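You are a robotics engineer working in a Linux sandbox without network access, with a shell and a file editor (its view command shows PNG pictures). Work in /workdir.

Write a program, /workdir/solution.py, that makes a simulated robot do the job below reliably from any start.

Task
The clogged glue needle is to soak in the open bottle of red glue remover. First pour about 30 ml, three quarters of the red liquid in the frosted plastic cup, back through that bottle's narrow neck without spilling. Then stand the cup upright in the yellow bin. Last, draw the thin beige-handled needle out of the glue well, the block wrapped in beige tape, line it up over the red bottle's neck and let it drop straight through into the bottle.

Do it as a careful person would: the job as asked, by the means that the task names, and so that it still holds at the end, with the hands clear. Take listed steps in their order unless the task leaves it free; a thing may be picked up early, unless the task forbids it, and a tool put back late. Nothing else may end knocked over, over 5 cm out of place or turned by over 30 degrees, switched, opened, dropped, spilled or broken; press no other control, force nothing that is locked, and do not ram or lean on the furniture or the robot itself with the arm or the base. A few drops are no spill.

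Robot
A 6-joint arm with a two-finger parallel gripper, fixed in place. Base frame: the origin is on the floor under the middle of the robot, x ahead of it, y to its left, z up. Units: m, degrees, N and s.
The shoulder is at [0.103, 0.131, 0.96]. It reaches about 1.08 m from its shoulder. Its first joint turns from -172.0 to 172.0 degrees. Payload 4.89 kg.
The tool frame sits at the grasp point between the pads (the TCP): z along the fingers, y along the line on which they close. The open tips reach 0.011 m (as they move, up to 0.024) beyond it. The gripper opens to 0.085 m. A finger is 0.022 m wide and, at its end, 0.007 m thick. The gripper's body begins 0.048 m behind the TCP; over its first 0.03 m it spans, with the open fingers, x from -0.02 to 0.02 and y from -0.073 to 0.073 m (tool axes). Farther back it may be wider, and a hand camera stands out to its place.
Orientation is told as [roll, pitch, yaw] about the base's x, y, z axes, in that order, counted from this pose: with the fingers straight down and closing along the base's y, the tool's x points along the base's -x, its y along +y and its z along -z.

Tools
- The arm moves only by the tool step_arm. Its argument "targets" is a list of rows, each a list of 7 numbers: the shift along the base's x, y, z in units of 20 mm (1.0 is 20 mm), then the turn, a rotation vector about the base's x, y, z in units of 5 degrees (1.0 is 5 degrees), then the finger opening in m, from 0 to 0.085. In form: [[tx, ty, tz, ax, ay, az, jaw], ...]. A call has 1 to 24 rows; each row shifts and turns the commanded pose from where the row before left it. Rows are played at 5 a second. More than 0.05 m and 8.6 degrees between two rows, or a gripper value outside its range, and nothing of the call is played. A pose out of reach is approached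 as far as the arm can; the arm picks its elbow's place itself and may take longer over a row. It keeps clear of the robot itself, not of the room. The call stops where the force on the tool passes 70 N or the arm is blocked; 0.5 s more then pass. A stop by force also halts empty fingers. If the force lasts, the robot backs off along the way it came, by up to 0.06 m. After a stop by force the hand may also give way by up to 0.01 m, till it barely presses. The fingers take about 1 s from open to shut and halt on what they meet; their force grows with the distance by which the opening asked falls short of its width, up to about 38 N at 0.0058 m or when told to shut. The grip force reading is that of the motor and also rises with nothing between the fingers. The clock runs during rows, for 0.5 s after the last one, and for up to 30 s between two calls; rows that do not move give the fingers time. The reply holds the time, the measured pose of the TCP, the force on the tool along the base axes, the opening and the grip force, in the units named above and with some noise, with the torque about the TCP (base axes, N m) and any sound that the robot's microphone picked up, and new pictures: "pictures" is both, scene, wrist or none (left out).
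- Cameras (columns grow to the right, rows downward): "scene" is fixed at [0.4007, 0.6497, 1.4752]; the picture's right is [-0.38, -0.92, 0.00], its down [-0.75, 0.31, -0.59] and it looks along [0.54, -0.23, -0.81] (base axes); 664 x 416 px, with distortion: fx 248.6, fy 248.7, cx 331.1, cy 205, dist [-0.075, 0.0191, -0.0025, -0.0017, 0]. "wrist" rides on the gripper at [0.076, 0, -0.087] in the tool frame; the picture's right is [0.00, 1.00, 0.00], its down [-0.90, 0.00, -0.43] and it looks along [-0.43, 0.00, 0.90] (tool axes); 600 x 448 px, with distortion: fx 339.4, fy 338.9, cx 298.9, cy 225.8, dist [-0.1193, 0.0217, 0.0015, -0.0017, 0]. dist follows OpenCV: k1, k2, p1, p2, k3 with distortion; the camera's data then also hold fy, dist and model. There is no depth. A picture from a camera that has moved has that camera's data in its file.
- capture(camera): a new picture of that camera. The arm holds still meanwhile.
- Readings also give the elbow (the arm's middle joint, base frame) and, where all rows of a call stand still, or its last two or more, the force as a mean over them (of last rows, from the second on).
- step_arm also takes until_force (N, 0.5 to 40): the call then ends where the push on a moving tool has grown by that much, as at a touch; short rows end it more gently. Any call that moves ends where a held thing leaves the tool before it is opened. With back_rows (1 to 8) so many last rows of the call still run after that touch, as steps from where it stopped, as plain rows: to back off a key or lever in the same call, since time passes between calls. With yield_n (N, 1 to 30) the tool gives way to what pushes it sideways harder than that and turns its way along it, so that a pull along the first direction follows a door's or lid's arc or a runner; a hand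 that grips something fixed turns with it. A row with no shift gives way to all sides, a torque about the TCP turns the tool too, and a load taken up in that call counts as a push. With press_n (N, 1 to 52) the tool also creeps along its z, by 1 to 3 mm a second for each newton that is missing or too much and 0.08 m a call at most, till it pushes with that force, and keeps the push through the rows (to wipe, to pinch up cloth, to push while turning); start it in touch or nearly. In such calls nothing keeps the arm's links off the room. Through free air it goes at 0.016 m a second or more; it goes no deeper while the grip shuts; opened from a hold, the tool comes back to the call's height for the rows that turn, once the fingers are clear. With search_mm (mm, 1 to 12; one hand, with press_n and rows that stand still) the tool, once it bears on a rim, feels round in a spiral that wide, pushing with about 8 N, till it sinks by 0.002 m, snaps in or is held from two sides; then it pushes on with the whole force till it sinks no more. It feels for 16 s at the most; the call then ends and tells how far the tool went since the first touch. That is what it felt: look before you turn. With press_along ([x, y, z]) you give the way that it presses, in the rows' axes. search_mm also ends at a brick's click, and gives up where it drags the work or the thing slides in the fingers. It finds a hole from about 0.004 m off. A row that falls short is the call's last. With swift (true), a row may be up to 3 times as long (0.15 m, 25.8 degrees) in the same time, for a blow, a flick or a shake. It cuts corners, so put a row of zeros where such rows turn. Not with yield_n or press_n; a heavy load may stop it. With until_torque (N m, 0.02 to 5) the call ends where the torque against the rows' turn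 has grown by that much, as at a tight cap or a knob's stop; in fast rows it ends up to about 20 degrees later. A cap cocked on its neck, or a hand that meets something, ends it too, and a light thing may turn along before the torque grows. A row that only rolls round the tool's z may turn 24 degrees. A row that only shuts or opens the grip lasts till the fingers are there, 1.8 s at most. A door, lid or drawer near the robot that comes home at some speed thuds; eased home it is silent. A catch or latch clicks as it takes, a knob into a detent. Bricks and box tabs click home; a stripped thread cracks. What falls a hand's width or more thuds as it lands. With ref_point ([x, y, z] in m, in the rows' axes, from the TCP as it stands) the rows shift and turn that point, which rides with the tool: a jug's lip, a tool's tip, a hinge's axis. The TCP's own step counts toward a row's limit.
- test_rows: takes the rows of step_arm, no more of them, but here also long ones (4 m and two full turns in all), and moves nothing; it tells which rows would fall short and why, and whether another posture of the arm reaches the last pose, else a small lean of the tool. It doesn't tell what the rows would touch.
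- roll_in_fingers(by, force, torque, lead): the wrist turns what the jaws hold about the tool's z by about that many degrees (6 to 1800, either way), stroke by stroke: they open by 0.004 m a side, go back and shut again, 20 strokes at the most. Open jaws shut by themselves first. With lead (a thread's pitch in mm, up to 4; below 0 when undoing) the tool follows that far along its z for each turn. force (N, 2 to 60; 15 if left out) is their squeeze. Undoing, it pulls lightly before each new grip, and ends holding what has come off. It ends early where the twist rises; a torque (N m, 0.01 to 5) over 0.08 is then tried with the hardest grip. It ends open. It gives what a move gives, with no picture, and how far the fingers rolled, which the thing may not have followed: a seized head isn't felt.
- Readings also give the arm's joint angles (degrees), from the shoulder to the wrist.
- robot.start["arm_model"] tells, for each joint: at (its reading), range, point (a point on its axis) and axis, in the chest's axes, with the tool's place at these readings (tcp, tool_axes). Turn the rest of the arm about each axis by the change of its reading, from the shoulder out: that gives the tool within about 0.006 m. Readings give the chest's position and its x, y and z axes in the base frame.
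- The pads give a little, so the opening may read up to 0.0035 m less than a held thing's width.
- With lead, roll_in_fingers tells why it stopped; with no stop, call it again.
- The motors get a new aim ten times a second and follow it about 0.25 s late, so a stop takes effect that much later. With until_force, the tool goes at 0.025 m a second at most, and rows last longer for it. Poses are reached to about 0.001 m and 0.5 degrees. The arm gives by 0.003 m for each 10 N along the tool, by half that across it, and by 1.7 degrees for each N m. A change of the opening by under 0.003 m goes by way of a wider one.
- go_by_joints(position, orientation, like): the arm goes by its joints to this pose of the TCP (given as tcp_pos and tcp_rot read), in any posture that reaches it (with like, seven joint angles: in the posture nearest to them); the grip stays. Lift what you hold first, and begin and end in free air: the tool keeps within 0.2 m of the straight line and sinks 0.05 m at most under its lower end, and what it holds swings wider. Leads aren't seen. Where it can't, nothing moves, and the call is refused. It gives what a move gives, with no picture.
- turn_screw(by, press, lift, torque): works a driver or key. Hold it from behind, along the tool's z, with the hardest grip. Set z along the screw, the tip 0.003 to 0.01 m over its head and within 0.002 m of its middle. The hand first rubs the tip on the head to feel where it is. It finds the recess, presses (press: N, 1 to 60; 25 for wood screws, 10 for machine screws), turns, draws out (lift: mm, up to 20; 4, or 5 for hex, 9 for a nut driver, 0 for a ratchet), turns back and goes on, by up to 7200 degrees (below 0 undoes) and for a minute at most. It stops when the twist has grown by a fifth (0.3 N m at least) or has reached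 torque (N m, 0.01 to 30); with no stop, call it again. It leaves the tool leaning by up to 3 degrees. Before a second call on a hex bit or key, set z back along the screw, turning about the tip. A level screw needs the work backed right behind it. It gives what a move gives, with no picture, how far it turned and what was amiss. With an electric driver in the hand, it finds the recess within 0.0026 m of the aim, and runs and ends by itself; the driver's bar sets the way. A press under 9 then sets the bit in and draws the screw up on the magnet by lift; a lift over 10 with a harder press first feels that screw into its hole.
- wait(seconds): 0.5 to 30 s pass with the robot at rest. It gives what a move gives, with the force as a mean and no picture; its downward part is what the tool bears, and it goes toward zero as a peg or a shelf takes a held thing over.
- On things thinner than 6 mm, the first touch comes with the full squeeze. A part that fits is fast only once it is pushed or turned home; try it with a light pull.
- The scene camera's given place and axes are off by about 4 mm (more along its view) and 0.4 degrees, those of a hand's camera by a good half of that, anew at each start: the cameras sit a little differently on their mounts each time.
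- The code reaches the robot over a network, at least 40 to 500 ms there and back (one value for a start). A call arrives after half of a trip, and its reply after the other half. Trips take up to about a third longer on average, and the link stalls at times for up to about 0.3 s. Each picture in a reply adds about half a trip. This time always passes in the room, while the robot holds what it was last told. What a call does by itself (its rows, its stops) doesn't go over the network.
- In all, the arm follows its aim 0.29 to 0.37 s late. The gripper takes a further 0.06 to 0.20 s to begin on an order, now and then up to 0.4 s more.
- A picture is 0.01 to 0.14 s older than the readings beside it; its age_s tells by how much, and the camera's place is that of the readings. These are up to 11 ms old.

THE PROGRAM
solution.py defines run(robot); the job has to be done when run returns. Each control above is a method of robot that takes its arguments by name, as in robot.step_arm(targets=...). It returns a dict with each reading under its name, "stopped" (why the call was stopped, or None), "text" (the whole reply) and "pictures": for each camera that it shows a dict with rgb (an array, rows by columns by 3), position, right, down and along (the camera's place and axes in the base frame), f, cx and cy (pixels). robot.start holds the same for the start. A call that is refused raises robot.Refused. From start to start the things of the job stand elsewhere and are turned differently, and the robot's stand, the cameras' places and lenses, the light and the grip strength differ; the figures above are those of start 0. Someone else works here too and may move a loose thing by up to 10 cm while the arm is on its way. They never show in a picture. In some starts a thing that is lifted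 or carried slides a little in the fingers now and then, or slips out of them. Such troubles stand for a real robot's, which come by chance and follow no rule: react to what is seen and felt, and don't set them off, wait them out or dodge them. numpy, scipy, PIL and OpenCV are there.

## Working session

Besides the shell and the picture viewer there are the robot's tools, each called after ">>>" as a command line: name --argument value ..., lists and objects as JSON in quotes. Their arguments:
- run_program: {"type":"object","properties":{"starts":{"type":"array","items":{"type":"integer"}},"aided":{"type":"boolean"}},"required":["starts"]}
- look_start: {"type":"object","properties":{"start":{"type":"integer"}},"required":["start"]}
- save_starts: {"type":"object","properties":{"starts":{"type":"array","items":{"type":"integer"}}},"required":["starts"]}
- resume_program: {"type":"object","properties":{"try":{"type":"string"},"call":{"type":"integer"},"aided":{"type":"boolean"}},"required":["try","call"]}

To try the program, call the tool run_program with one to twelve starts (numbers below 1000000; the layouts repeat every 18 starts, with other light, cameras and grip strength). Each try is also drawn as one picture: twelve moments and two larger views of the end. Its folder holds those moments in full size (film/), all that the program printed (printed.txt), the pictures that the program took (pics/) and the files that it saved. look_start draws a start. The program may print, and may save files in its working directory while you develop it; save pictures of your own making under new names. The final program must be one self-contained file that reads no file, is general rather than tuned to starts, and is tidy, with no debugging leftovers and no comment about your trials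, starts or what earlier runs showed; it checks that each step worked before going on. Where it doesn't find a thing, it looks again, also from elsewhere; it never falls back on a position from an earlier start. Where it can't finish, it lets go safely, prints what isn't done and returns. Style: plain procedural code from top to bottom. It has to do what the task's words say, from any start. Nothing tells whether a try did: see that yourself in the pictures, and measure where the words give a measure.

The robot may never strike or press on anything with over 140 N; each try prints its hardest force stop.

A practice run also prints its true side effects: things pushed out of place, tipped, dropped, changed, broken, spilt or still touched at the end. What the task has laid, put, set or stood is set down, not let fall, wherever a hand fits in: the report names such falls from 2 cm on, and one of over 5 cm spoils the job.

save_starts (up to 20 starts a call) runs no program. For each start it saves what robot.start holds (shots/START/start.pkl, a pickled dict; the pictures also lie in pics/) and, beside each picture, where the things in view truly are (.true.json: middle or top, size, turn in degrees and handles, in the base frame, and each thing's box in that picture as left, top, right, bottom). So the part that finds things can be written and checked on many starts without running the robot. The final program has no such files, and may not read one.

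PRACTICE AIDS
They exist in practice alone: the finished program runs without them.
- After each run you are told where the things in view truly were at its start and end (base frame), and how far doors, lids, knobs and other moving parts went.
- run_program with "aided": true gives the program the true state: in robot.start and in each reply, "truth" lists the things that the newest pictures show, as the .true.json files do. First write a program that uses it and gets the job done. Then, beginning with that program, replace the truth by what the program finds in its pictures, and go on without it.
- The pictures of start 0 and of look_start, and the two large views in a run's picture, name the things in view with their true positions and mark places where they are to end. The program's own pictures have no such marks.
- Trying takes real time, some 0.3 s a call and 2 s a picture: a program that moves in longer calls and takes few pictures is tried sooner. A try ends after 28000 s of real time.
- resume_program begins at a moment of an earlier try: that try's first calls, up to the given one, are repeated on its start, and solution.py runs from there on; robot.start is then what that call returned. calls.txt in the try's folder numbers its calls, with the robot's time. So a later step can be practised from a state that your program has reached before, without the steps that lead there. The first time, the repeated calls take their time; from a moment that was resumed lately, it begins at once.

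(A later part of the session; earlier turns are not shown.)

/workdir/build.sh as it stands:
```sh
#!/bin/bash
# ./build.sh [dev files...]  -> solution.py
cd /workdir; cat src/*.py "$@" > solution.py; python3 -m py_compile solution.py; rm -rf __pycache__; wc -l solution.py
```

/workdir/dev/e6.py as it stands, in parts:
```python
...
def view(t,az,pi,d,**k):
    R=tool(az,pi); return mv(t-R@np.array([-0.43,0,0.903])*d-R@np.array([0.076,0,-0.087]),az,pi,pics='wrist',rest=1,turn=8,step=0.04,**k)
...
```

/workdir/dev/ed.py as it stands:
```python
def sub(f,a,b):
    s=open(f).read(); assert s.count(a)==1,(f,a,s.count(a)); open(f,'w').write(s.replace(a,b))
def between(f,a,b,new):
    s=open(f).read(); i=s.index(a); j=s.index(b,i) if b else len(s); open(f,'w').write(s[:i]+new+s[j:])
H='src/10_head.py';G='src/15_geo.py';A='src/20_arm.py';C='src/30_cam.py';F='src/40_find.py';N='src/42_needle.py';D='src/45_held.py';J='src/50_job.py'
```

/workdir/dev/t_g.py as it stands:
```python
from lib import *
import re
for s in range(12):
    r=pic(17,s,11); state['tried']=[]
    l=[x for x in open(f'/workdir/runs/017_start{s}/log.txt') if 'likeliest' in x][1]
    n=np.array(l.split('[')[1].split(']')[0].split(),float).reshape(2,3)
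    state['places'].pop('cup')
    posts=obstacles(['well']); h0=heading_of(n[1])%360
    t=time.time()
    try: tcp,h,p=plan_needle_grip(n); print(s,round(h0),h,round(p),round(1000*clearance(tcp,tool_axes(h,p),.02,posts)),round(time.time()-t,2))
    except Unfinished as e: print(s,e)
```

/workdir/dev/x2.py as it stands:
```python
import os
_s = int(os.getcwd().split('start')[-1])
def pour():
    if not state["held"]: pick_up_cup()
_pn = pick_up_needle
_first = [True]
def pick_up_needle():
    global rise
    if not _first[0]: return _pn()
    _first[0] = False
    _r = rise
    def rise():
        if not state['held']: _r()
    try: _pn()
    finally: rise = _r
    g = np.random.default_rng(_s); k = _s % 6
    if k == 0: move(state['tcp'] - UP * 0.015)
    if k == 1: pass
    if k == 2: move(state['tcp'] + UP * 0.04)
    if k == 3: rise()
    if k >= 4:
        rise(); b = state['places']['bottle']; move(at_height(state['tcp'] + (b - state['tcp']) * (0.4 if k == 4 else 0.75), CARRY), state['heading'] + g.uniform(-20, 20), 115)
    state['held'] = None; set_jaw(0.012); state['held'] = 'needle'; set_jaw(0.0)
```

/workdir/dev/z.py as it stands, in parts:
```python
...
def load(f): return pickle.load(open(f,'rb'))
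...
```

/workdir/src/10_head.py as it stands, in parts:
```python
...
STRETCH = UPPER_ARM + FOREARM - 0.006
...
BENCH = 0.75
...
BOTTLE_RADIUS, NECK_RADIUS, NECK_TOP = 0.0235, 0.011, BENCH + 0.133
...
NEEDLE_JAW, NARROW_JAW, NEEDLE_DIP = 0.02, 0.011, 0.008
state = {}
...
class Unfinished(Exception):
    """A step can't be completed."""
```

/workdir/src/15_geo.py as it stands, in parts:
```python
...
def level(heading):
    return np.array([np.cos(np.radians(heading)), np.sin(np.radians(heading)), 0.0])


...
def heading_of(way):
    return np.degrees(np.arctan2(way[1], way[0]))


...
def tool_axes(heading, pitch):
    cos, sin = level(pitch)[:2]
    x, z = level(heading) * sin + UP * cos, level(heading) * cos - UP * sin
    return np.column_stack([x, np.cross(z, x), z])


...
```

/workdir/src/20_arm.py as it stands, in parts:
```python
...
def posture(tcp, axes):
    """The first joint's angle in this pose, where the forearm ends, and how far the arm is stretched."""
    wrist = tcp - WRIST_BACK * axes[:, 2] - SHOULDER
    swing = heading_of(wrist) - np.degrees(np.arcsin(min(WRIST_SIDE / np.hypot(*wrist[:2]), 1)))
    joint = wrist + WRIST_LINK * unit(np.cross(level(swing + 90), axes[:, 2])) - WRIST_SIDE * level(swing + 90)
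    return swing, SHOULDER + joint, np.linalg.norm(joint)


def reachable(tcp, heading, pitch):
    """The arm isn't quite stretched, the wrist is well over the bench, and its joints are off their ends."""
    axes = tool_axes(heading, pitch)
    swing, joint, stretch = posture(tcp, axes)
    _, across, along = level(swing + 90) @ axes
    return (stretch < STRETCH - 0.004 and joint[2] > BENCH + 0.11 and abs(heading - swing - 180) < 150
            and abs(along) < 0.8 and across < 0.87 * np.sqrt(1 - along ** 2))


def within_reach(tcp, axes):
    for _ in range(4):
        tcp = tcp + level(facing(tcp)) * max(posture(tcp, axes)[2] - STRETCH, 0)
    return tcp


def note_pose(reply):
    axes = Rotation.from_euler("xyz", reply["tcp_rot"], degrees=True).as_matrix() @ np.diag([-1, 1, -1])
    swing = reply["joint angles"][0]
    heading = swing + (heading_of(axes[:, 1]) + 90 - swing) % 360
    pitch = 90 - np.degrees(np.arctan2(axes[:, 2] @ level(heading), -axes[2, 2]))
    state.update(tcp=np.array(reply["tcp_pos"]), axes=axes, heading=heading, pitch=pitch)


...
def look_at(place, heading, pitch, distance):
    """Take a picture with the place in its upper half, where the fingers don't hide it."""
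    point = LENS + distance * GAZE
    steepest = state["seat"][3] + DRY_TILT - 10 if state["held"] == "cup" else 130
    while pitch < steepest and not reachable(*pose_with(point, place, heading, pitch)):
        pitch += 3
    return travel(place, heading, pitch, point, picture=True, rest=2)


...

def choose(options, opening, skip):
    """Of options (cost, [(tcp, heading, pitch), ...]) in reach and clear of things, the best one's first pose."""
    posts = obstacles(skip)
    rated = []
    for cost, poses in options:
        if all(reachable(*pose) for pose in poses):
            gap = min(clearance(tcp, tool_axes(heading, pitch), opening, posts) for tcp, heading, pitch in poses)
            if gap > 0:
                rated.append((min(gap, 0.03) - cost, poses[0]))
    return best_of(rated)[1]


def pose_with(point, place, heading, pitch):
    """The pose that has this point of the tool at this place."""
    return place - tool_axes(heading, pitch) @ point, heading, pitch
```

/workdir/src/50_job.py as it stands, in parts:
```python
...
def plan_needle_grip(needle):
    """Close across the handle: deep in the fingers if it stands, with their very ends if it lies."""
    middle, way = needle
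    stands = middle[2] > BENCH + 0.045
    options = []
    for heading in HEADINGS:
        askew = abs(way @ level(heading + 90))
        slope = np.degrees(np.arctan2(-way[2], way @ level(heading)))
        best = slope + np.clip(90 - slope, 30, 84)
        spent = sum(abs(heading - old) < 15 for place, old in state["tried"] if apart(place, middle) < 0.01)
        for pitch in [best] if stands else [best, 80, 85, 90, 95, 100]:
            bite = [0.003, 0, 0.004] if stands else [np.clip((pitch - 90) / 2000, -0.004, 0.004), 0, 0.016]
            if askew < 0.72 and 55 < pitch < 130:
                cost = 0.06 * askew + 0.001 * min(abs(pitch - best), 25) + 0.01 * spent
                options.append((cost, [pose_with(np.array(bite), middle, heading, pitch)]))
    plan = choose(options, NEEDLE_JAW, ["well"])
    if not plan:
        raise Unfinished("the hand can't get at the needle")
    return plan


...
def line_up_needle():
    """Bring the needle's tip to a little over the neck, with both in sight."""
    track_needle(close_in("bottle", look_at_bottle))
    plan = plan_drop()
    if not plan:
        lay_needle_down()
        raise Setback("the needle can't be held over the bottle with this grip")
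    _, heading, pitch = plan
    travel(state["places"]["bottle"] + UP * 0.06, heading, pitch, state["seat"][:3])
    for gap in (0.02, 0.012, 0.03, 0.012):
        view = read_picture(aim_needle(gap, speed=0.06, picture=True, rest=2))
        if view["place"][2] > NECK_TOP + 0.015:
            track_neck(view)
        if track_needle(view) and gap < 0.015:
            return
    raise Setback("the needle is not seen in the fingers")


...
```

>>> run_program --starts '[1,2,6,8,13,14]'

```text
start 1: the program ran to its end; ended at 15 s after 12 calls; force stops 0; side effects: none; picture: runs/019_start1/film.png
truly, at the start (base frame, m): frosted plastic cup middle [0.543, 0.652, 0.793], turned 138.0 degrees; glue remover bottle middle [0.742, 0.697, 0.816], turned -67.0 degrees; glue needle middle [0.583, 0.52, 0.788], turned -44.0 degrees
truly, at the end (base frame, m): frosted plastic cup middle [0.543, 0.652, 0.793], turned 138.0 degrees; glue remover bottle middle [0.742, 0.697, 0.816], turned -67.0 degrees
Trying again: the arm fell short of its pose.
Trying again: the arm fell short of its pose.
Trying again: the arm fell short of its pose.
Trying again: the arm fell short of its pose.
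Trying again: the arm fell short of its pose.
Trying again: the arm fell short of its pose.
Trying again: the arm fell short of its pose.
Trying again: the arm fell short of its pose.
Trying again: the arm fell short of its pose.
Trying again: the arm fell short of its pose.
Trying again: the arm fell short of its pose.
Trying again: the arm fell short of its pose.
Stopped: it failed each time. Not done: find the things; pour the remover into its bottle; stand the cup in the bin; drop the needle into the bottle.

start 2: the program ran to its end; ended at 189 s after 47 calls; force stops 0; side effects: none; picture: runs/019_start2/film.png
truly, at the start (base frame, m): frosted plastic cup middle [0.42, 0.758, 0.793], turned -1.0 degrees; glue remover bottle middle [0.327, 0.582, 0.816], turned -80.0 degrees; reject bin top [0.775, 0.16, 0.754], turned -68.0 degrees; glue needle middle [0.512, 0.52, 0.788], turned -44.0 degrees
truly, at the end (base frame, m): frosted plastic cup middle [0.42, 0.758, 0.793], turned -1.0 degrees; glue remover bottle middle [0.327, 0.582, 0.816], turned -80.0 degrees; glue needle middle [0.512, 0.52, 0.788], turned -44.0 degrees; tank hull middle [0.366, 0.462, 0.762], turned -58.0 degrees; tweezer arm middle [0.446, 0.364, 0.757], turned to -0.0 degrees (shut 0.0, open 6.0); steel tweezers middle [0.453, 0.367, 0.757], turned 123.0 degrees; armour plate middle [0.394, 0.547, 0.751], turned 5.0 degrees; black dipping cap middle [0.46, 0.493, 0.754], turned -45.0 degrees; hook dish middle [0.512, 0.424, 0.757], turned -45.0 degrees; taped glue well middle [0.514, 0.514, 0.769], turned -45.0 degrees; plate dish middle [0.611, 0.422, 0.757], turned -45.0 degrees; tank hull middle [0.244, 0.734, 0.759], turned 35.0 degrees; lid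 middle [0.619, 0.617, 0.868], turned 115.0 degrees
truly, parts that move: tweezer arm turns from 0 (shut) to 6 (open) degrees: -0 at the start, -0 to -0 on the way, -0 at the end
Trying again: the arm fell short of its pose.
Trying again: the arm fell short of its pose.
Trying again: the arm fell short of its pose.
Trying again: the arm fell short of its pose.
Trying again: the arm fell short of its pose.
Trying again: the arm fell short of its pose.
Trying again: the arm fell short of its pose.
Trying again: the arm fell short of its pose.
Trying again: the arm fell short of its pose.
Trying again: the arm fell short of its pose.
Trying again: the arm fell short of its pose.
Trying again: the arm fell short of its pose.
Stopped: it failed each time. Not done: find the things; pour the remover into its bottle; stand the cup in the bin; drop the needle into the bottle.

start 6: the program ran to its end; ended at 183 s after 47 calls; force stops 0; side effects: none; picture: runs/019_start6/film.png
truly, at the start (base frame, m): frosted plastic cup middle [0.334, 0.687, 0.793], turned -87.0 degrees; glue remover bottle middle [0.465, 0.677, 0.816], turned -77.0 degrees; reject bin top [0.728, 0.245, 0.756], turned -55.0 degrees; glue needle middle [0.512, 0.591, 0.788], turned -44.0 degrees; steel tweezers middle [0.453, 0.438, 0.757], turned 123.0 degrees; tweezer arm middle [0.446, 0.435, 0.757], turned to -0.0 degrees (shut 0.0, open 6.0)
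truly, at the end (base frame, m): frosted plastic cup middle [0.334, 0.687, 0.793], turned -87.0 degrees; glue remover bottle middle [0.465, 0.677, 0.816], turned -77.0 degrees; glue needle middle [0.512, 0.591, 0.788], turned -44.0 degrees; tank hull middle [0.366, 0.533, 0.762], turned -58.0 degrees; tweezer arm middle [0.446, 0.435, 0.757], turned to -0.0 degrees (shut 0.0, open 6.0); steel tweezers middle [0.453, 0.438, 0.757], turned 123.0 degrees; black dipping cap middle [0.46, 0.564, 0.754], turned -45.0 degrees; hook dish middle [0.512, 0.494, 0.757], turned -45.0 degrees; taped glue well middle [0.514, 0.585, 0.769], turned -45.0 degrees
truly, parts that move: tweezer arm turns from 0 (shut) to 6 (open) degrees: -0 at the start, -0 to -0 on the way, -0 at the end
Trying again: the arm fell short of its pose.
Trying again: the arm fell short of its pose.
Trying again: the arm fell short of its pose.
Trying again: the arm fell short of its pose.
Trying again: the arm fell short of its pose.
Trying again: the arm fell short of its pose.
Trying again: the arm fell short of its pose.
Trying again: the arm fell short of its pose.
Trying again: the arm fell short of its pose.
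Trying again: the arm fell short of its pose.
Trying again: the arm fell short of its pose.
Trying again: the arm fell short of its pose.
Stopped: it failed each time. Not done: find the things; pour the remover into its bottle; stand the cup in the bin; drop the needle into the bottle.

start 8: the program ran to its end; ended at 201 s after 47 calls; force stops 0; side effects: none; picture: runs/019_start8/film.png
truly, at the start (base frame, m): frosted plastic cup middle [0.324, 0.764, 0.793], turned 63.0 degrees; glue remover bottle middle [0.45, 0.774, 0.816], turned -147.0 degrees; reject bin top [0.742, 0.119, 0.754], turned -139.0 degrees; glue needle middle [0.476, 0.485, 0.788], turned -44.0 degrees; lid middle [0.583, 0.582, 0.868], turned 115.0 degrees; hook dish middle [0.476, 0.388, 0.757], turned -45.0 degrees; steel tweezers middle [0.417, 0.332, 0.757], turned 123.0 degrees; tweezer arm middle [0.41, 0.329, 0.757], turned to -0.0 degrees (shut 0.0, open 6.0); plate dish middle [0.575, 0.387, 0.757], turned -45.0 degrees; taped glue well middle [0.479, 0.479, 0.769], turned -45.0 degrees; black dipping cap middle [0.424, 0.458, 0.754], turned -45.0 degrees; tank hull middle [0.331, 0.427, 0.762], turned -58.0 degrees; hatch dish middle [0.605, 0.294, 0.757], turned -45.0 degrees; glue bottle middle [0.583, 0.582, 0.811], turned 115.0 degrees; wheel dish middle [0.591, 0.48, 0.757], turned -45.0 degrees; spare wheel middle [0.552, 0.507, 0.751], turned -45.0 degrees
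truly, at the end (base frame, m): frosted plastic cup middle [0.324, 0.764, 0.793], turned 63.0 degrees; glue remover bottle middle [0.45, 0.774, 0.816], turned -147.0 degrees; reject bin top [0.742, 0.119, 0.754], turned -139.0 degrees; glue needle middle [0.476, 0.485, 0.788], turned -44.0 degrees; tank hull middle [0.331, 0.427, 0.762], turned -58.0 degrees; tweezer arm middle [0.41, 0.329, 0.757], turned to -0.0 degrees (shut 0.0, open 6.0); armour plate middle [0.359, 0.512, 0.751], turned 5.0 degrees; steel tweezers middle [0.417, 0.332, 0.757], turned 123.0 degrees; black dipping cap middle [0.424, 0.458, 0.754], turned -45.0 degrees; hook dish middle [0.476, 0.388, 0.757], turned -45.0 degrees; taped glue well middle [0.479, 0.479, 0.769], turned -45.0 degrees; lid middle [0.583, 0.582, 0.868], turned 115.0 degrees; hatch cover middle [0.552, 0.451, 0.751], turned 15.0 degrees; plate dish middle [0.575, 0.387, 0.757], turned -45.0 degrees; spare wheel middle [0.552, 0.507, 0.751], turned -45.0 degrees; tank hull middle [0.208, 0.699, 0.759], turned 35.0 degrees
truly, parts that move: tweezer arm turns from 0 (shut) to 6 (open) degrees: -0 at the start, -0 to -0 on the way, -0 at the end
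Trying again: the arm fell short of its pose.
Trying again: the arm fell short of its pose.
Trying again: the arm fell short of its pose.
Trying again: the arm fell short of its pose.
Trying again: the arm fell short of its pose.
Trying again: the arm fell short of its pose.
Trying again: the arm fell short of its pose.
Trying again: the arm fell short of its pose.
Trying again: the arm fell short of its pose.
Trying again: the arm fell short of its pose.
Trying again: the arm fell short of its pose.
Trying again: the arm fell short of its pose.
Stopped: it failed each time. Not done: find the things; pour the remover into its bottle; stand the cup in the bin; drop the needle into the bottle.

start 13: the program ran to its end; ended at 174 s after 47 calls; force stops 0; side effects: none; picture: runs/019_start13/film.png
truly, at the start (base frame, m): frosted plastic cup middle [0.44, 0.765, 0.793], turned -175.0 degrees; glue remover bottle middle [0.391, 0.853, 0.816], turned 129.0 degrees
truly, at the end (base frame, m): frosted plastic cup middle [0.44, 0.765, 0.793], turned -175.0 degrees; glue remover bottle middle [0.391, 0.853, 0.816], turned 129.0 degrees; glue needle middle [0.547, 0.556, 0.788], turned -44.0 degrees; tank hull middle [0.401, 0.498, 0.762], turned -58.0 degrees; tweezer arm middle [0.481, 0.4, 0.757], turned to -0.0 degrees (shut 0.0, open 6.0); steel tweezers middle [0.488, 0.403, 0.757], turned 123.0 degrees; black dipping cap middle [0.495, 0.529, 0.754], turned -45.0 degrees; hook dish middle [0.547, 0.459, 0.757], turned -45.0 degrees; taped glue well middle [0.549, 0.55, 0.769], turned -45.0 degrees
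truly, parts that move: tweezer arm turns from 0 (shut) to 6 (open) degrees: -0 at the start, -0 to -0 on the way, -0 at the end
Trying again: the arm fell short of its pose.
Trying again: the arm fell short of its pose.
Trying again: the arm fell short of its pose.
Trying again: the arm fell short of its pose.
Trying again: the arm fell short of its pose.
Trying again: the arm fell short of its pose.
Trying again: the arm fell short of its pose.
Trying again: the arm fell short of its pose.
Trying again: the arm fell short of its pose.
Trying again: the arm fell short of its pose.
Trying again: the arm fell short of its pose.
Trying again: the arm fell short of its pose.
Stopped: it failed each time. Not done: find the things; pour the remover into its bottle; stand the cup in the bin; drop the needle into the bottle.

start 14: the program ran to its end; ended at 190 s after 47 calls; force stops 0; side effects: none; picture: runs/019_start14/film.png
truly, at the start (base frame, m): frosted plastic cup middle [0.337, 0.663, 0.793], turned 91.0 degrees; glue remover bottle middle [0.407, 0.849, 0.816], turned -49.0 degrees; reject bin top [0.836, 0.232, 0.754], turned -133.0 degrees; glue needle middle [0.512, 0.52, 0.788], turned -44.0 degrees; tweezer arm middle [0.446, 0.364, 0.757], turned to -0.0 degrees (shut 0.0, open 6.0); steel tweezers middle [0.453, 0.367, 0.757], turned 123.0 degrees; tank hull middle [0.366, 0.462, 0.762], turned -58.0 degrees; hook dish middle [0.512, 0.424, 0.757], turned -45.0 degrees; black dipping cap middle [0.46, 0.493, 0.754], turned -45.0 degrees; hatch dish middle [0.641, 0.329, 0.757], turned -45.0 degrees; taped glue well middle [0.514, 0.514, 0.769], turned -45.0 degrees; plate dish middle [0.611, 0.422, 0.757], turned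 -45.0 degrees
truly, at the end (base frame, m): frosted plastic cup middle [0.337, 0.663, 0.793], turned 91.0 degrees; glue remover bottle middle [0.407, 0.849, 0.816], turned -49.0 degrees; reject bin top [0.836, 0.232, 0.754], turned -133.0 degrees; glue needle middle [0.512, 0.52, 0.788], turned -44.0 degrees; tank hull middle [0.366, 0.462, 0.762], turned -58.0 degrees; tweezer arm middle [0.446, 0.364, 0.757], turned to -0.0 degrees (shut 0.0, open 6.0); steel tweezers middle [0.453, 0.367, 0.757], turned 123.0 degrees; armour plate middle [0.394, 0.547, 0.751], turned 5.0 degrees; black dipping cap middle [0.46, 0.493, 0.754], turned -45.0 degrees; hook dish middle [0.512, 0.424, 0.757], turned -45.0 degrees; taped glue well middle [0.514, 0.514, 0.769], turned -45.0 degrees; tank hull middle [0.244, 0.734, 0.759], turned 35.0 degrees; plate dish middle [0.611, 0.422, 0.757], turned -45.0 degrees; lid middle [0.619, 0.617, 0.868], turned 115.0 degrees
truly, parts that move: tweezer arm turns from 0 (shut) to 6 (open) degrees: -0 at the start, -0 to -0 on the way, -0 at the end
Trying again: the arm fell short of its pose.
Trying again: the arm fell short of its pose.
Trying again: the arm fell short of its pose.
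Trying again: the arm fell short of its pose.
Trying again: the arm fell short of its pose.
Trying again: the arm fell short of its pose.
Trying again: the arm fell short of its pose.
Trying again: the arm fell short of its pose.
Trying again: the arm fell short of its pose.
Trying again: the arm fell short of its pose.
Trying again: the arm fell short of its pose.
Trying again: the arm fell short of its pose.
Stopped: it failed each time. Not done: find the things; pour the remover into its bottle; stand the cup in the bin; drop the needle into the bottle.
```

```bash
cd /workdir && python3 - <<'E'
import pickle,glob,collections,re,numpy as np
c=collections.Counter(); ex={}
for f in sorted(glob.glob('runs/01[4-9]_start*/p*.pkl')):
    r=pickle.load(open(f,'rb'))
    for l in r['text'].split('\n'):
        k=re.sub(r'[-\d.]+','#',l.split(':')[0])[:60]; c[k]+=1
        if 'reach' in l and len(ex)<14: ex[f]=(r['who'],l[:230],np.round(r['tcp_pos']-r['state']['tcp'],4),r['joint angles'])
print(c); print(r.keys())
for k,v in ex.items(): print(k,*v)
E
head -8 runs/019_start2/log.txt; head -8 runs/019_start2/calls.txt
```

```text
Counter({'clock': 1071, 'tcp_pos': 1071, 'tcp_rot': 1071, 'force': 1071, 'wrist_torque': 1071, 'gripper_width': 1071, 'gripper_force': 1071, 'joint angles': 1071, 'elbow': 1071, "joints allow a turn about the tool's z of": 1071, 'chest position': 1071, 'chest axes': 1071, 'mean force': 852, 'out of reach, approached as far as the arm can': 61, 'stopped in row #': 1})
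dict_keys(['stopped', 'text', 'clock', 'tcp_pos', 'tcp_rot', 'force', 'wrist_torque', 'gripper_width', 'gripper_force', 'joint angles', 'elbow', 'out of reach, approached as far as the arm can', "joints allow a turn about the tool's z of", 'chest position', 'chest axes', 'pictures', 'state', 'who'])
runs/018_start2/p029.pkl ['drop_the_needle', 'views_round'] out of reach, approached as far as the arm can: row 1 (row 1: the arm would meet the robot's body; short by 0.016 m and 7.0 degrees) [-0.0775 -0.1937  0.044 ] [28.9, -32.9, 0.0, 153.3, 162.0, 56.1, -45.1]
runs/019_start13/p003.pkl ['survey', 'overview'] out of reach, approached as far as the arm can: row 10 (row 10: the arm would meet the robot's body; short by 0.016 m and 2.0 degrees) [ 0.053  -0.0423  0.001 ] [32.8, -24.1, 0.0, 144.3, 158.5, 71.1, -22.2]
runs/019_start13/p006.pkl ['survey', 'overview'] out of reach, approached as far as the arm can: row 10 (row 10: the arm would meet the robot's body; short by 0.019 m and 2.0 degrees) [ 0.0535 -0.0404  0.001 ] [33.4, -23.6, 0.0, 144.0, 159.0, 72.0, -21.5]
runs/019_start13/p009.pkl ['survey', 'overview'] out of reach, approached as far as the arm can: row 10 (row 10: the arm would meet the robot's body; short by 0.015 m and 2.0 degrees) [ 0.0502 -0.0405 -0.0023] [33.1, -23.7, 0.0, 144.8, 159.6, 71.0, -22.3]
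runs/019_start13/p012.pkl ['survey', 'overview'] out of reach, approached as far as the arm can: row 10 (row 10: the arm would meet the robot's body; short by 0.015 m and 2.0 degrees) [ 0.0526 -0.0413  0.0009] [32.7, -24.0, 0.0, 144.1, 158.0, 70.8, -22.5]
runs/019_start13/p015.pkl ['survey', 'overview'] out of reach, approached as far as the arm can: row 10 (row 10: the arm would meet the robot's body; short by 0.015 m and 2.0 degrees) [ 0.0527 -0.0406 -0.0004] [33.0, -23.7, 0.0, 144.3, 158.9, 71.1, -22.2]
runs/019_start13/p018.pkl ['survey', 'overview'] out of reach, approached as far as the arm can: row 10 (row 10: the arm would meet the robot's body; short by 0.019 m and 2.0 degrees) [ 0.0527 -0.0421 -0.0005] [33.2, -23.8, 0.0, 144.5, 159.1, 71.7, -21.5]
runs/019_start13/p021.pkl ['survey', 'overview'] out of reach, approached as far as the arm can: row 10 (row 10: the arm would meet the robot's body; short by 0.013 m and 2.0 degrees) [ 0.0513 -0.039  -0.0007] [33.3, -23.4, 0.0, 144.0, 158.6, 71.2, -22.3]
runs/019_start13/p024.pkl ['survey', 'overview'] out of reach, approached as far as the arm can: row 10 (row 10: the arm would meet the robot's body; short by 0.018 m and 2.0 degrees) [ 0.0532 -0.0418  0.0015] [32.7, -24.1, 0.0, 144.3, 158.6, 70.9, -22.2]
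runs/019_start13/p027.pkl ['survey', 'overview'] out of reach, approached as far as the arm can: row 10 (row 10: the arm would meet the robot's body; short by 0.019 m and 2.0 degrees) [ 0.0529 -0.042   0.0003] [33.0, -23.9, 0.0, 144.3, 158.6, 71.5, -22.1]
runs/019_start13/p030.pkl ['survey', 'overview'] out of reach, approached as far as the arm can: row 10 (row 10: the arm would meet the robot's body; short by 0.016 m and 2.0 degrees) [ 0.0521 -0.0402  0.0008] [33.2, -23.7, 0.0, 144.1, 158.6, 71.3, -22.1]
runs/019_start13/p033.pkl ['survey', 'overview'] out of reach, approached as far as the arm can: row 10 (row 10: the arm would meet the robot's body; short by 0.016 m and 2.0 degrees) [ 0.0513 -0.0416 -0.0013] [33.3, -23.8, 0.0, 144.6, 159.3, 71.7, -21.7]
runs/019_start13/p036.pkl ['survey', 'overview'] out of reach, approached as far as the arm can: row 10 (row 10: the arm would meet the robot's body; short by 0.015 m and 2.0 degrees) [ 0.0517 -0.0404  0.0006] [32.9, -23.9, 0.0, 144.3, 158.6, 70.8, -22.3]
runs/019_start14/p003.pkl ['survey', 'overview'] out of reach, approached as far as the arm can: row 10 (row 10: the arm would meet the robot's body; short by 0.018 m and 2.0 degrees) [ 0.053  -0.0415  0.0006] [32.9, -23.9, 0.0, 144.4, 159.0, 71.2, -22.1]
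p1 call 1 t4.6 survey/overview h195 p132.0 w0.0852
p2 call 2 t9.7 survey/overview h225 p132.0 w0.0852
p3 call 3 t12.7 survey/overview h250 p132.0 w0.0852
p4 call 5 t20.5 survey/overview h195 p132.0 w0.0852
p5 call 6 t25.6 survey/overview h225 p132.0 w0.0852
p6 call 7 t28.6 survey/overview h250 p132.0 w0.0852
p7 call 9 t36.4 survey/overview h195 p132.0 w0.0852
p8 call 10 t41.5 survey/overview h225 p132.0 w0.0852
1 4.6 s step_arm
2 9.7 s step_arm
3 12.7 s step_arm
4 18.6 s step_arm
5 20.5 s step_arm
6 25.6 s step_arm
7 28.6 s step_arm
8 34.5 s step_arm
```

```bash
cd /workdir && python3 - <<'E'
exec(open('dev/ed.py').read())
between(A,'def reachable','def within_reach','''def reachable(tcp, heading, pitch):
    """The arm is neither folded nor stretched, the wrist is well over the bench, its joints are off their ends."""
    axes = tool_axes(heading, pitch)
    swing, joint, stretch = posture(tcp, axes)
    x, y, z = level(swing + 90) @ axes
    roll = max(abs(heading - swing - 180), abs(heading_of([y, x])))
    return 0.3 < stretch < STRETCH - 0.004 and joint[2] > BENCH + 0.11 and roll < 150 and abs(z) < 0.8


''')
sub(A,'''    while pitch < steepest and not reachable(*pose_with(point, place, heading, pitch)):
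        pitch += 3
''','''    while pitch < steepest:
        axes = tool_axes(heading, pitch)
        if posture(place - axes @ point, axes)[2] < STRETCH - 0.004:
            break
        pitch += 3
''')
E
./build.sh dev/rec.py dev/x2.py; cd dev; python3 t_g.py; cat > t_j.py <<'E'
from lib import *
e=[];bad=0
for f in sorted(glob.glob('/workdir/runs/01[468]_start*/p*.pkl')):
    r=pickle.load(open(f,'rb')); note_pose(r); ax=state['axes']; sw,j,st=posture(state['tcp'],ax); x,y,z=level(sw+90)@ax
    e.append((abs(heading_of([y,x]))-abs(r['joint angles'][6]),sw-r['joint angles'][0],st))
    if not reachable(state['tcp'],state['heading'],state['pitch']): print(f[14:],r['who'],round(st,3))
e=np.array(e); print(e.min(0),e.max(0))
E
python3 t_j.py
```

```text
1229 solution.py
0 297 300.0 85 21 0.06
1 246 245.0 100 37 0.07
2 249 245.0 100 24 0.06
3 306 305.0 86 4 0.07
4 267 270.0 100 2 0.06
5 252 250.0 81 21 0.06
6 the hand can't get at the needle
7 173 175.0 110 78 0.02
8 250 250.0 100 20 0.06
9 222 220.0 100 23 0.06
10 the hand can't get at the needle
11 the hand can't get at the needle
014_start0/p013.pkl ['_run_code', 'bin_the_cup'] 0.81
014_start17/p004.pkl ['close_in', 'hover_over_cup'] 0.811
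014_start17/p023.pkl ['drop_the_needle', 'views_round'] 0.811
014_start5/p004.pkl ['close_in', 'hover_over_cup'] 0.811
016_start17/p004.pkl ['close_in', 'hover_over_cup'] 0.81
016_start2/p004.pkl ['close_in', 'hover_over_cup'] 0.809
016_start4/p004.pkl ['close_in', 'hover_over_cup'] 0.812
016_start5/p004.pkl ['close_in', 'hover_over_cup'] 0.811
018_start0/p007.pkl ['close_in', 'hover_over_bin'] 0.811
018_start0/p008.pkl ['bin_the_cup', 'hover_over_bin'] 0.812
018_start0/p011.pkl ['_run_code', 'bin_the_cup'] 0.809
018_start1/p004.pkl ['close_in', 'hover_over_cup'] 0.812
018_start13/p004.pkl ['close_in', 'hover_over_cup'] 0.81
018_start15/p004.pkl ['close_in', 'hover_over_cup'] 0.808
018_start15/p007.pkl ['close_in', 'hover_over_bin'] 0.666
018_start15/p008.pkl ['bin_the_cup', 'hover_over_bin'] 0.666
018_start15/p009.pkl ['bin_the_cup', 'set_cup_down'] 0.633
018_start15/p010.pkl ['bin_the_cup', 'set_cup_down'] 0.629
018_start15/p011.pkl ['_run_code', 'bin_the_cup'] 0.664
018_start2/p004.pkl ['close_in', 'hover_over_cup'] 0.81
018_start2/p026.pkl ['drop_the_needle', 'line_up_needle'] 0.634
018_start2/p027.pkl ['drop_the_needle', 'line_up_needle'] 0.631
018_start2/p028.pkl ['drop_the_needle', 'set_jaw'] 0.629
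018_start2/p029.pkl ['drop_the_needle', 'views_round'] 0.191
018_start2/p030.pkl ['drop_the_needle', 'views_round'] 0.55
018_start2/p032.pkl ['find_needle', 'views_round'] 0.192
018_start2/p033.pkl ['find_needle', 'views_round'] 0.554
018_start2/p035.pkl ['find_needle', 'views_round'] 0.251
018_start2/p036.pkl ['find_needle', 'views_round'] 0.623
018_start4/p004.pkl ['close_in', 'hover_over_cup'] 0.81
018_start8/p004.pkl ['close_in', 'hover_over_cup'] 0.81
018_start9/p007.pkl ['close_in', 'hover_over_bin'] 0.812
018_start9/p008.pkl ['bin_the_cup', 'hover_over_bin'] 0.811
018_start9/p011.pkl ['_run_code', 'bin_the_cup'] 0.81
[-0.1363 -0.0813  0.1908] [0.1026 0.0879 0.8119]
```

```bash
cd /workdir && python3 - <<'E'
exec(open('dev/ed.py').read())
sub(A,'def choose(options, opening, skip):','def choose(options, opening, skip, least_gap=0):')
sub(A,'            if gap > 0:','            if gap > least_gap:')
sub(J,'''    plan = choose(options, NEEDLE_JAW, ["well"])
    if not plan:
        raise Unfinished("the hand can't get''','''    plan = choose(options, NARROW_JAW, ["well"], least_gap=-0.006)
    if not plan:
        raise Unfinished("the hand can't get''')
E
./build.sh dev/rec.py dev/x2.py; cd dev; python3 t_g.py | tail -7
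```

```text
1229 solution.py
5 252 250.0 81 21 0.05
6 254 235.0 82 -7 0.05
7 173 175.0 110 78 0.02
8 250 250.0 100 20 0.06
9 222 220.0 100 23 0.05
10 the hand can't get at the needle
11 257 300.0 100 -5 0.05
```

>>> run_program --starts '[2,6,8,13,14]'

```text
start 2: the program ran to its end; ended at 364 s after 117 calls; force stops 0; side effects: none; picture: runs/020_start2/film.png
truly, at the start (base frame, m): frosted plastic cup middle [0.42, 0.758, 0.793], turned -1.0 degrees; glue remover bottle middle [0.327, 0.582, 0.816], turned -80.0 degrees; reject bin top [0.775, 0.16, 0.754], turned -68.0 degrees; glue needle middle [0.512, 0.52, 0.788], turned -44.0 degrees
truly, at the end (base frame, m): frosted plastic cup middle [0.773, 0.16, 0.797], turned -71.0 degrees; glue remover bottle middle [0.327, 0.582, 0.816], turned -80.0 degrees; tank hull middle [0.366, 0.462, 0.762], turned -58.0 degrees; armour plate middle [0.394, 0.547, 0.751], turned 5.0 degrees; black dipping cap middle [0.46, 0.493, 0.754], turned -45.0 degrees; taped glue well middle [0.514, 0.514, 0.769], turned -45.0 degrees; tank hull middle [0.244, 0.734, 0.759], turned 35.0 degrees; tweezer arm middle [0.446, 0.364, 0.757], turned to -0.0 degrees (shut 0.0, open 6.0); hook dish middle [0.512, 0.424, 0.757], turned -45.0 degrees; steel tweezers middle [0.453, 0.367, 0.757], turned 123.0 degrees; lid middle [0.619, 0.617, 0.868], turned 115.0 degrees; spare wheel middle [0.587, 0.542, 0.751], turned -45.0 degrees; glue bottle middle [0.619, 0.617, 0.811], turned 115.0 degrees; hatch cover middle [0.588, 0.486, 0.751], turned 15.0 degrees; hatch cover middle [0.6, 0.507, 0.752], turned -45.0 degrees; hatch cover middle [0.605, 0.52, 0.752], turned -5.0 degrees
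truly, parts that move: tweezer arm turns from 0 (shut) to 6 (open) degrees: -0 at the start, -0 to -0 on the way, -0 at the end; counting scale tare button slides from 0 (shut) to 2 (open) mm: -0 at the start, -0 to -0 on the way, -0 at the end
Trying again: the needle is not in the fingers.
Trying again: the needle is not in the fingers.
Trying again: the needle is not in front of the fingers.
Done.

start 6: the program ran to its end; ended at 347 s after 113 calls; force stops 0; side effects: none; picture: runs/020_start6/film.png
truly, at the start (base frame, m): frosted plastic cup middle [0.334, 0.687, 0.793], turned -87.0 degrees; glue remover bottle middle [0.465, 0.677, 0.816], turned -77.0 degrees; reject bin top [0.728, 0.245, 0.756], turned -55.0 degrees; glue needle middle [0.512, 0.591, 0.788], turned -44.0 degrees; steel tweezers middle [0.453, 0.438, 0.757], turned 123.0 degrees; tweezer arm middle [0.446, 0.435, 0.757], turned to -0.0 degrees (shut 0.0, open 6.0)
truly, at the end (base frame, m): glue remover bottle middle [0.465, 0.677, 0.816], turned -77.0 degrees; glue needle middle [0.334, 0.689, 0.752], turned -179.0 degrees; armour plate middle [0.394, 0.618, 0.751], turned 5.0 degrees; tank hull middle [0.366, 0.533, 0.762], turned -58.0 degrees; tank hull middle [0.244, 0.805, 0.759], turned 35.0 degrees; black dipping cap middle [0.46, 0.564, 0.754], turned -45.0 degrees; taped glue well middle [0.514, 0.585, 0.769], turned -45.0 degrees; hook dish middle [0.512, 0.494, 0.757], turned -45.0 degrees; glue bottle middle [0.619, 0.687, 0.811], turned 115.0 degrees; tweezer arm middle [0.446, 0.435, 0.757], turned to -0.0 degrees (shut 0.0, open 6.0); spare wheel middle [0.587, 0.613, 0.751], turned -45.0 degrees; steel tweezers middle [0.453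, 0.438, 0.757], turned 123.0 degrees; hatch cover middle [0.588, 0.557, 0.751], turned 15.0 degrees; hatch cover middle [0.6, 0.578, 0.752], turned -45.0 degrees; hatch cover middle [0.605, 0.591, 0.752], turned -5.0 degrees; hatch cover middle [0.618, 0.591, 0.755], turned 25.0 degrees
truly, parts that move: tweezer arm turns from 0 (shut) to 6 (open) degrees: -0 at the start, -0 to -0 on the way, -0 at the end; counting scale tare button slides from 0 (shut) to 2 (open) mm: -0 at the start, -0 to -0 on the way, -0 at the end
Trying again: the needle is not in the fingers.
Trying again: the bottle's neck is not where it was.
Trying again: the bottle's neck is not where it was.
Trying again: the bottle's neck is not where it was.
Trying again: the bottle's neck is not where it was.
Trying again: the bottle's neck is not where it was.
Trying again: the bottle's neck is not where it was.
Trying again: the bottle's neck is not where it was.
Trying again: the bottle's neck is not where it was.
Trying again: the bottle's neck is not where it was.
Trying again: the bottle's neck is not where it was.
Trying again: the bottle's neck is not where it was.
Stopped: it failed each time. Not done: drop the needle into the bottle.

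start 8: the program ran to its end; ended at 359 s after 113 calls; force stops 0; side effects: none; picture: runs/020_start8/film.png
truly, at the start (base frame, m): frosted plastic cup middle [0.324, 0.764, 0.793], turned 63.0 degrees; glue remover bottle middle [0.45, 0.774, 0.816], turned -147.0 degrees; reject bin top [0.742, 0.119, 0.754], turned -139.0 degrees; glue needle middle [0.476, 0.485, 0.788], turned -44.0 degrees; lid middle [0.583, 0.582, 0.868], turned 115.0 degrees; hook dish middle [0.476, 0.388, 0.757], turned -45.0 degrees; steel tweezers middle [0.417, 0.332, 0.757], turned 123.0 degrees; tweezer arm middle [0.41, 0.329, 0.757], turned to -0.0 degrees (shut 0.0, open 6.0); plate dish middle [0.575, 0.387, 0.757], turned -45.0 degrees; taped glue well middle [0.479, 0.479, 0.769], turned -45.0 degrees; black dipping cap middle [0.424, 0.458, 0.754], turned -45.0 degrees; tank hull middle [0.331, 0.427, 0.762], turned -58.0 degrees; hatch dish middle [0.605, 0.294, 0.757], turned -45.0 degrees; glue bottle middle [0.583, 0.582, 0.811], turned 115.0 degrees; wheel dish middle [0.591, 0.48, 0.757], turned -45.0 degrees; spare wheel middle [0.552, 0.507, 0.751], turned -45.0 degrees
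truly, at the end (base frame, m): frosted plastic cup middle [0.743, 0.118, 0.797], turned 8.0 degrees; glue remover bottle middle [0.45, 0.774, 0.816], turned -147.0 degrees; reject bin top [0.742, 0.119, 0.754], turned -139.0 degrees; glue needle middle [0.584, 0.91, 0.752], turned -47.0 degrees; lid middle [0.583, 0.582, 0.868], turned 115.0 degrees; glue bottle middle [0.583, 0.582, 0.811], turned 115.0 degrees; lid middle [0.53, 0.813, 0.758], turned -45.0 degrees; taped glue well middle [0.478, 0.479, 0.769], turned -45.0 degrees; spare wheel middle [0.552, 0.507, 0.751], turned -45.0 degrees; spare wheel middle [0.585, 0.507, 0.753], turned -45.0 degrees; domed cream lid middle [0.654, 0.525, 0.779], turned -45.0 degrees; hatch cover middle [0.569, 0.485, 0.752], turned -5.0 degrees; hatch cover middle [0.582, 0.485, 0.755], turned 25.0 degrees; spare wheel middle [0.583, 0.485, 0.753], turned -45.0 degrees; hatch cover middle [0.565, 0.472, 0.752], turned -45.0 degrees; hand cream pot middle [0.654, 0.525, 0.759], turned -45.0 degrees
truly, parts that move: tweezer arm turns from 0 (shut) to 6 (open) degrees: -0 at the start, -0 to -0 on the way, -0 at the end; dial turns from 0 (shut) to 355 (open) degrees: 0 at the start, 0 to 0 on the way, 0 at the end; counting scale tare button slides from 0 (shut) to 2 (open) mm: -0 at the start, -0 to -0 on the way, -0 at the end
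Trying again: the needle is not in the fingers.
Trying again: the bottle's neck is not where it was.
Trying again: the bottle's neck is not where it was.
Trying again: the bottle's neck is not where it was.
Trying again: the bottle's neck is not where it was.
Trying again: the bottle's neck is not where it was.
Trying again: the needle is not in the fingers.
Stopped: the hand can't get at the needle. Not done: drop the needle into the bottle.

start 13: the program ran to its end; ended at 297 s after 112 calls; force stops 0; side effects: none; picture: runs/020_start13/film.png
truly, at the start (base frame, m): frosted plastic cup middle [0.44, 0.765, 0.793], turned -175.0 degrees; glue remover bottle middle [0.391, 0.853, 0.816], turned 129.0 degrees
truly, at the end (base frame, m): frosted plastic cup middle [0.855, 0.27, 0.797], turned -69.0 degrees; glue remover bottle middle [0.391, 0.853, 0.816], turned 129.0 degrees; glue needle middle [0.508, 0.881, 0.752], turned -49.0 degrees; lid middle [0.654, 0.652, 0.868], turned 115.0 degrees; tank hull middle [0.279, 0.769, 0.759], turned 35.0 degrees; glue bottle middle [0.654, 0.652, 0.811], turned 115.0 degrees; lid middle [0.601, 0.884, 0.758], turned -45.0 degrees; taped glue well middle [0.549, 0.549, 0.769], turned -45.0 degrees; black dipping cap middle [0.495, 0.529, 0.754], turned -45.0 degrees; spare wheel middle [0.622, 0.578, 0.751], turned -45.0 degrees; tank hull middle [0.401, 0.498, 0.762], turned -58.0 degrees; spare wheel middle [0.656, 0.578, 0.753], turned -45.0 degrees; hatch cover middle [0.64, 0.556, 0.752], turned -5.0 degrees; wheel dish middle [0.662, 0.55, 0.757], turned -45.0 degrees; domed cream lid middle [0.725, 0.596, 0.779], turned -45.0 degrees; hand cream pot middle [0.725, 0.596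, 0.759], turned -45.0 degrees
truly, parts that move: tweezer arm turns from 0 (shut) to 6 (open) degrees: -0 at the start, -0 to -0 on the way, -0 at the end
Trying again: the needle is not in the fingers.
Trying again: the needle is not in the fingers.
Trying again: the needle can't be held over the bottle with this grip.
Trying again: the needle is not in the fingers.
Stopped: the hand can't get at the needle. Not done: drop the needle into the bottle.

start 14: the program ran to its end; ended at 234 s after 74 calls; force stops 0; side effects: none; picture: runs/020_start14/film.png
truly, at the start (base frame, m): frosted plastic cup middle [0.337, 0.663, 0.793], turned 91.0 degrees; glue remover bottle middle [0.407, 0.849, 0.816], turned -49.0 degrees; reject bin top [0.836, 0.232, 0.754], turned -133.0 degrees; glue needle middle [0.512, 0.52, 0.788], turned -44.0 degrees; tweezer arm middle [0.446, 0.364, 0.757], turned to -0.0 degrees (shut 0.0, open 6.0); steel tweezers middle [0.453, 0.367, 0.757], turned 123.0 degrees; tank hull middle [0.366, 0.462, 0.762], turned -58.0 degrees; hook dish middle [0.512, 0.424, 0.757], turned -45.0 degrees; black dipping cap middle [0.46, 0.493, 0.754], turned -45.0 degrees; hatch dish middle [0.641, 0.329, 0.757], turned -45.0 degrees; taped glue well middle [0.514, 0.514, 0.769], turned -45.0 degrees; plate dish middle [0.611, 0.422, 0.757], turned -45.0 degrees
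truly, at the end (base frame, m): frosted plastic cup middle [0.835, 0.231, 0.797], turned -107.0 degrees; glue remover bottle middle [0.407, 0.849, 0.816], turned -49.0 degrees; reject bin top [0.836, 0.232, 0.754], turned -133.0 degrees; tank hull middle [0.244, 0.734, 0.759], turned 35.0 degrees; lid middle [0.566, 0.849, 0.758], turned -45.0 degrees; glue bottle middle [0.619, 0.617, 0.811], turned 115.0 degrees; taped glue well middle [0.515, 0.512, 0.769], turned -46.0 degrees; black dipping cap middle [0.46, 0.493, 0.754], turned -45.0 degrees; tank hull middle [0.366, 0.462, 0.762], turned -58.0 degrees
truly, parts that move: tweezer arm turns from 0 (shut) to 6 (open) degrees: -0 at the start, -0 to -0 on the way, -0 at the end; counting scale tare button slides from 0 (shut) to 2 (open) mm: -0 at the start, -0 to -0 on the way, -0 at the end; dial turns from 0 (shut) to 355 (open) degrees: 0 at the start, 0 to 0 on the way, 0 at the end
Trying again: the needle is not in the fingers.
Done.
```

```bash
cd /workdir && cat > dev/nl.sh <<'E'
#!/bin/bash
r=$1; shift
for s in "$@"; do echo == $s; awk '/find_needle\/close_in/{f=1} f' /workdir/runs/${r}_start$s/log.txt | grep -v "views_round\|spot_needles\|spot_well\|spot_bottle" | cut -c1-170 | sed 's/the force on the tool changed by as much/force/; s/pick_up_needle\///; s/drop_the_needle\///; s/  */ /g' | tail -n +2; done
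E
chmod +x dev/nl.sh; dev/nl.sh 020 2 13; dev/nl.sh 020 6 | head -14;  dev/nl.sh 020 8 | (head -12; echo ...; tail -5)
```

```text
== 2
 likeliest_needle [ 0.5157 0.5255 0.8087 -0.1082 -0.176 -0.9784]
p16 call 43 t134.8 pick_up_needle h240 p108.1 w0.0199
 call 48 149.9 thud [0.5237, 0.5369, 0.9133] [0.7, 0.6, -0.4]
 likeliest_needle [ 0.5468 0.5717 0.7547 -0.4834 -0.8068 0.3397]
p20 call 63 t188.5 pick_up_needle h240 p100.0 w0.0115
 call 64 192.3 stopped in row 14: force None [0.5473, 0.5722, 0.7755] [0.2, 0.3, -0.1]
p21 call 68 t206.7 close_in/look_at_bottle h240 p115.0 w0.0038
 fit_held_needle 0.89 [ 0.0559 0. -0.0122 209.8601]
 call 71 220.5 stopped in row 13: the held thing left the tool; the command thud [0.4276, 0.7388, 0.8208] [0.2, 0.0, -1.2]
 likeliest_needle [ 0.422 0.7252 0.749 -0.4234 0.9041 -0.0578]
p25 call 85 t260.8 pick_up_needle h115 p87.3 w0.0105
 likeliest_needle [ 0.4361 0.6293 0.7505 -0.4191 0.9073 -0.0335]
p29 call 100 t302.5 pick_up_needle h115 p85.9 w0.0113
 call 101 306.0 stopped in row 13: force None [0.4352, 0.6294, 0.7751] [0.7, 0.3, 0.9]
p30 call 106 t327.0 close_in/look_at_bottle h240 p115.0 w0.0039
 fit_held_needle 0.72 [ 0.0525 0. 0.0302 174.0805]
p31 call 108 t334.4 line_up_needle/aim_needle h240 p168.0 w0.0039
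 neck 0.45 [0.3285 0.5835 0.8825]
 fit_held_needle 0.94 [ 0.0525 0. 0.0302 174.0805]
p32 call 109 t336.3 line_up_needle/aim_needle h240 p168.0 w0.0039
 fit_held_needle 0.90 [ 0.0525 0. 0.0302 174.0805]
p33 call 111 t342.1 set_jaw h240 p168.0 w0.0201
 fit_held_needle 0.00 [ 0.0486 0. 0.0248 174.0805]
 likeliest_needle None
== 13
 likeliest_needle [ 0.5495 0.5607 0.8068 -0.1108 -0.1924 -0.9751]
p16 call 36 t103.5 pick_up_needle h240 p107.2 w0.02
 call 40 115.8 thud [0.5571, 0.5739, 0.8696] [-0.1, 0.1, 0.2]
 likeliest_needle [ 0.5705 0.6045 0.7534 -0.4428 -0.8115 0.3814]
p20 call 55 t151.2 pick_up_needle h240 p100.0 w0.0116
 call 56 154.5 stopped in row 14: force None [0.5712, 0.6059, 0.7757] [0.1, -0.2, 0.3]
 call 58 159.3 stopped in row 11: the held thing left the tool; the command None [0.5716, 0.6057, 0.8108] [0.4, 0.2, -0.2]
 likeliest_needle [ 0.5688 0.6032 0.7532 -0.4623 -0.7905 0.4016]
p24 call 72 t194.0 pick_up_needle h240 p100.0 w0.011
 call 73 197.2 stopped in row 13: force None [0.5697, 0.6044, 0.7757] [0.4, -0.2, 0.2]
p25 call 77 t212.1 close_in/look_at_bottle h244 p115.0 w0.0039
 fit_held_needle 0.95 [ 0.0551 0. -0.0197 213.6795]
 call 80 222.7 stopped in row 18: force None [0.457, 0.7778, 0.7764] [0.5, 0.4, -0.1]
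 likeliest_needle [ 0.4619 0.7816 0.7494 -0.8251 -0.5648 0.0141]
p29 call 96 t258.6 pick_up_needle h215 p83.2 w0.0121
 call 97 261.5 stopped in row 11: force None [0.4614, 0.78, 0.7754] [-0.3, 0.3, -0.1]
 call 101 273.7 stopped in row 11: the held thing left the tool; the command thud, thud [0.3924, 0.8081, 1.0067] [-0.9, 0.3, 0.4]
p30 call 101 t273.7 close_in/look_at_bottle h244 p115.0 w0.0
 likeliest_needle [ 0.4919 0.8679 0.7494 0.7453 0.6667 -0.0068]
== 6
 likeliest_needle [ 0.5151 0.5965 0.8084 -0.1133 -0.2112 -0.9709]
p16 call 37 t108.5 pick_up_needle h245 p106.2 w0.0206
 likeliest_needle [ 0.5684 0.6352 0.7514 -0.5618 -0.8269 0.0248]
p20 call 57 t160.6 pick_up_needle h235 p100.0 w0.0113
 call 58 163.9 stopped in row 13: force None [0.5694, 0.6363, 0.7758] [0.1, -0.2, -0.6]
p21 call 62 t176.9 close_in/look_at_bottle h234 p115.0 w0.004
 fit_held_needle 0.51 [ 0.0626 0. 0.012 191.7237]
p22 call 64 t184.1 line_up_needle/aim_needle h235 p168.0 w0.004
 neck 0.00 [0.4656 0.6775 0.8829]
p23 call 66 t190.3 close_in/look_at_bottle h234 p115.0 w0.004
 fit_held_needle 0.54 [ 0.0626 0. 0.012 191.7237]
p24 call 68 t197.4 line_up_needle/aim_needle h235 p168.0 w0.004
 neck 0.00 [0.4656 0.6775 0.8829]
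== 8
 likeliest_needle [ 0.4805 0.4894 0.8078 -0.0945 -0.2122 -0.9727]
p16 call 37 t122.6 pick_up_needle h245 p106.6 w0.0203
 likeliest_needle [ 0.5051 0.5473 0.7483 -0.3015 -0.9525 0.0436]
p20 call 57 t181.8 pick_up_needle h250 p90.0 w0.0122
 call 58 185.3 stopped in row 12: force None [0.5048, 0.5476, 0.7742] [-0.2, 0.7, 0.3]
p21 call 62 t201.4 close_in/look_at_bottle h238 p115.0 w0.004
 fit_held_needle 0.73 [ 0.0575 0. 0.0212 182.7034]
p22 call 64 t209.4 line_up_needle/aim_needle h235 p168.0 w0.004
 neck 0.21 [0.4516 0.7747 0.8824]
p23 call 66 t216.3 close_in/look_at_bottle h238 p115.0 w0.004
 fit_held_needle 0.69 [ 0.0561 0. 0.0227 182.7034]
...
```

```bash
cd /workdir && python3 - <<'E'
exec(open('dev/ed.py').read())
sub(J,'if view["place"][2] > NECK_TOP + 0.015:','if pitch < 150:')
sub(J,'[best, 80, 85, 90, 95, 100]','[best, 80, 85, 90, 95, 100, 110]')
sub(J,'np.clip((pitch - 90) / 2000, -0.004, 0.004)','np.clip((pitch - 90) / 2500, -0.004, 0.007)')
E
./build.sh dev/rec.py
```

```text
1206 solution.py
```

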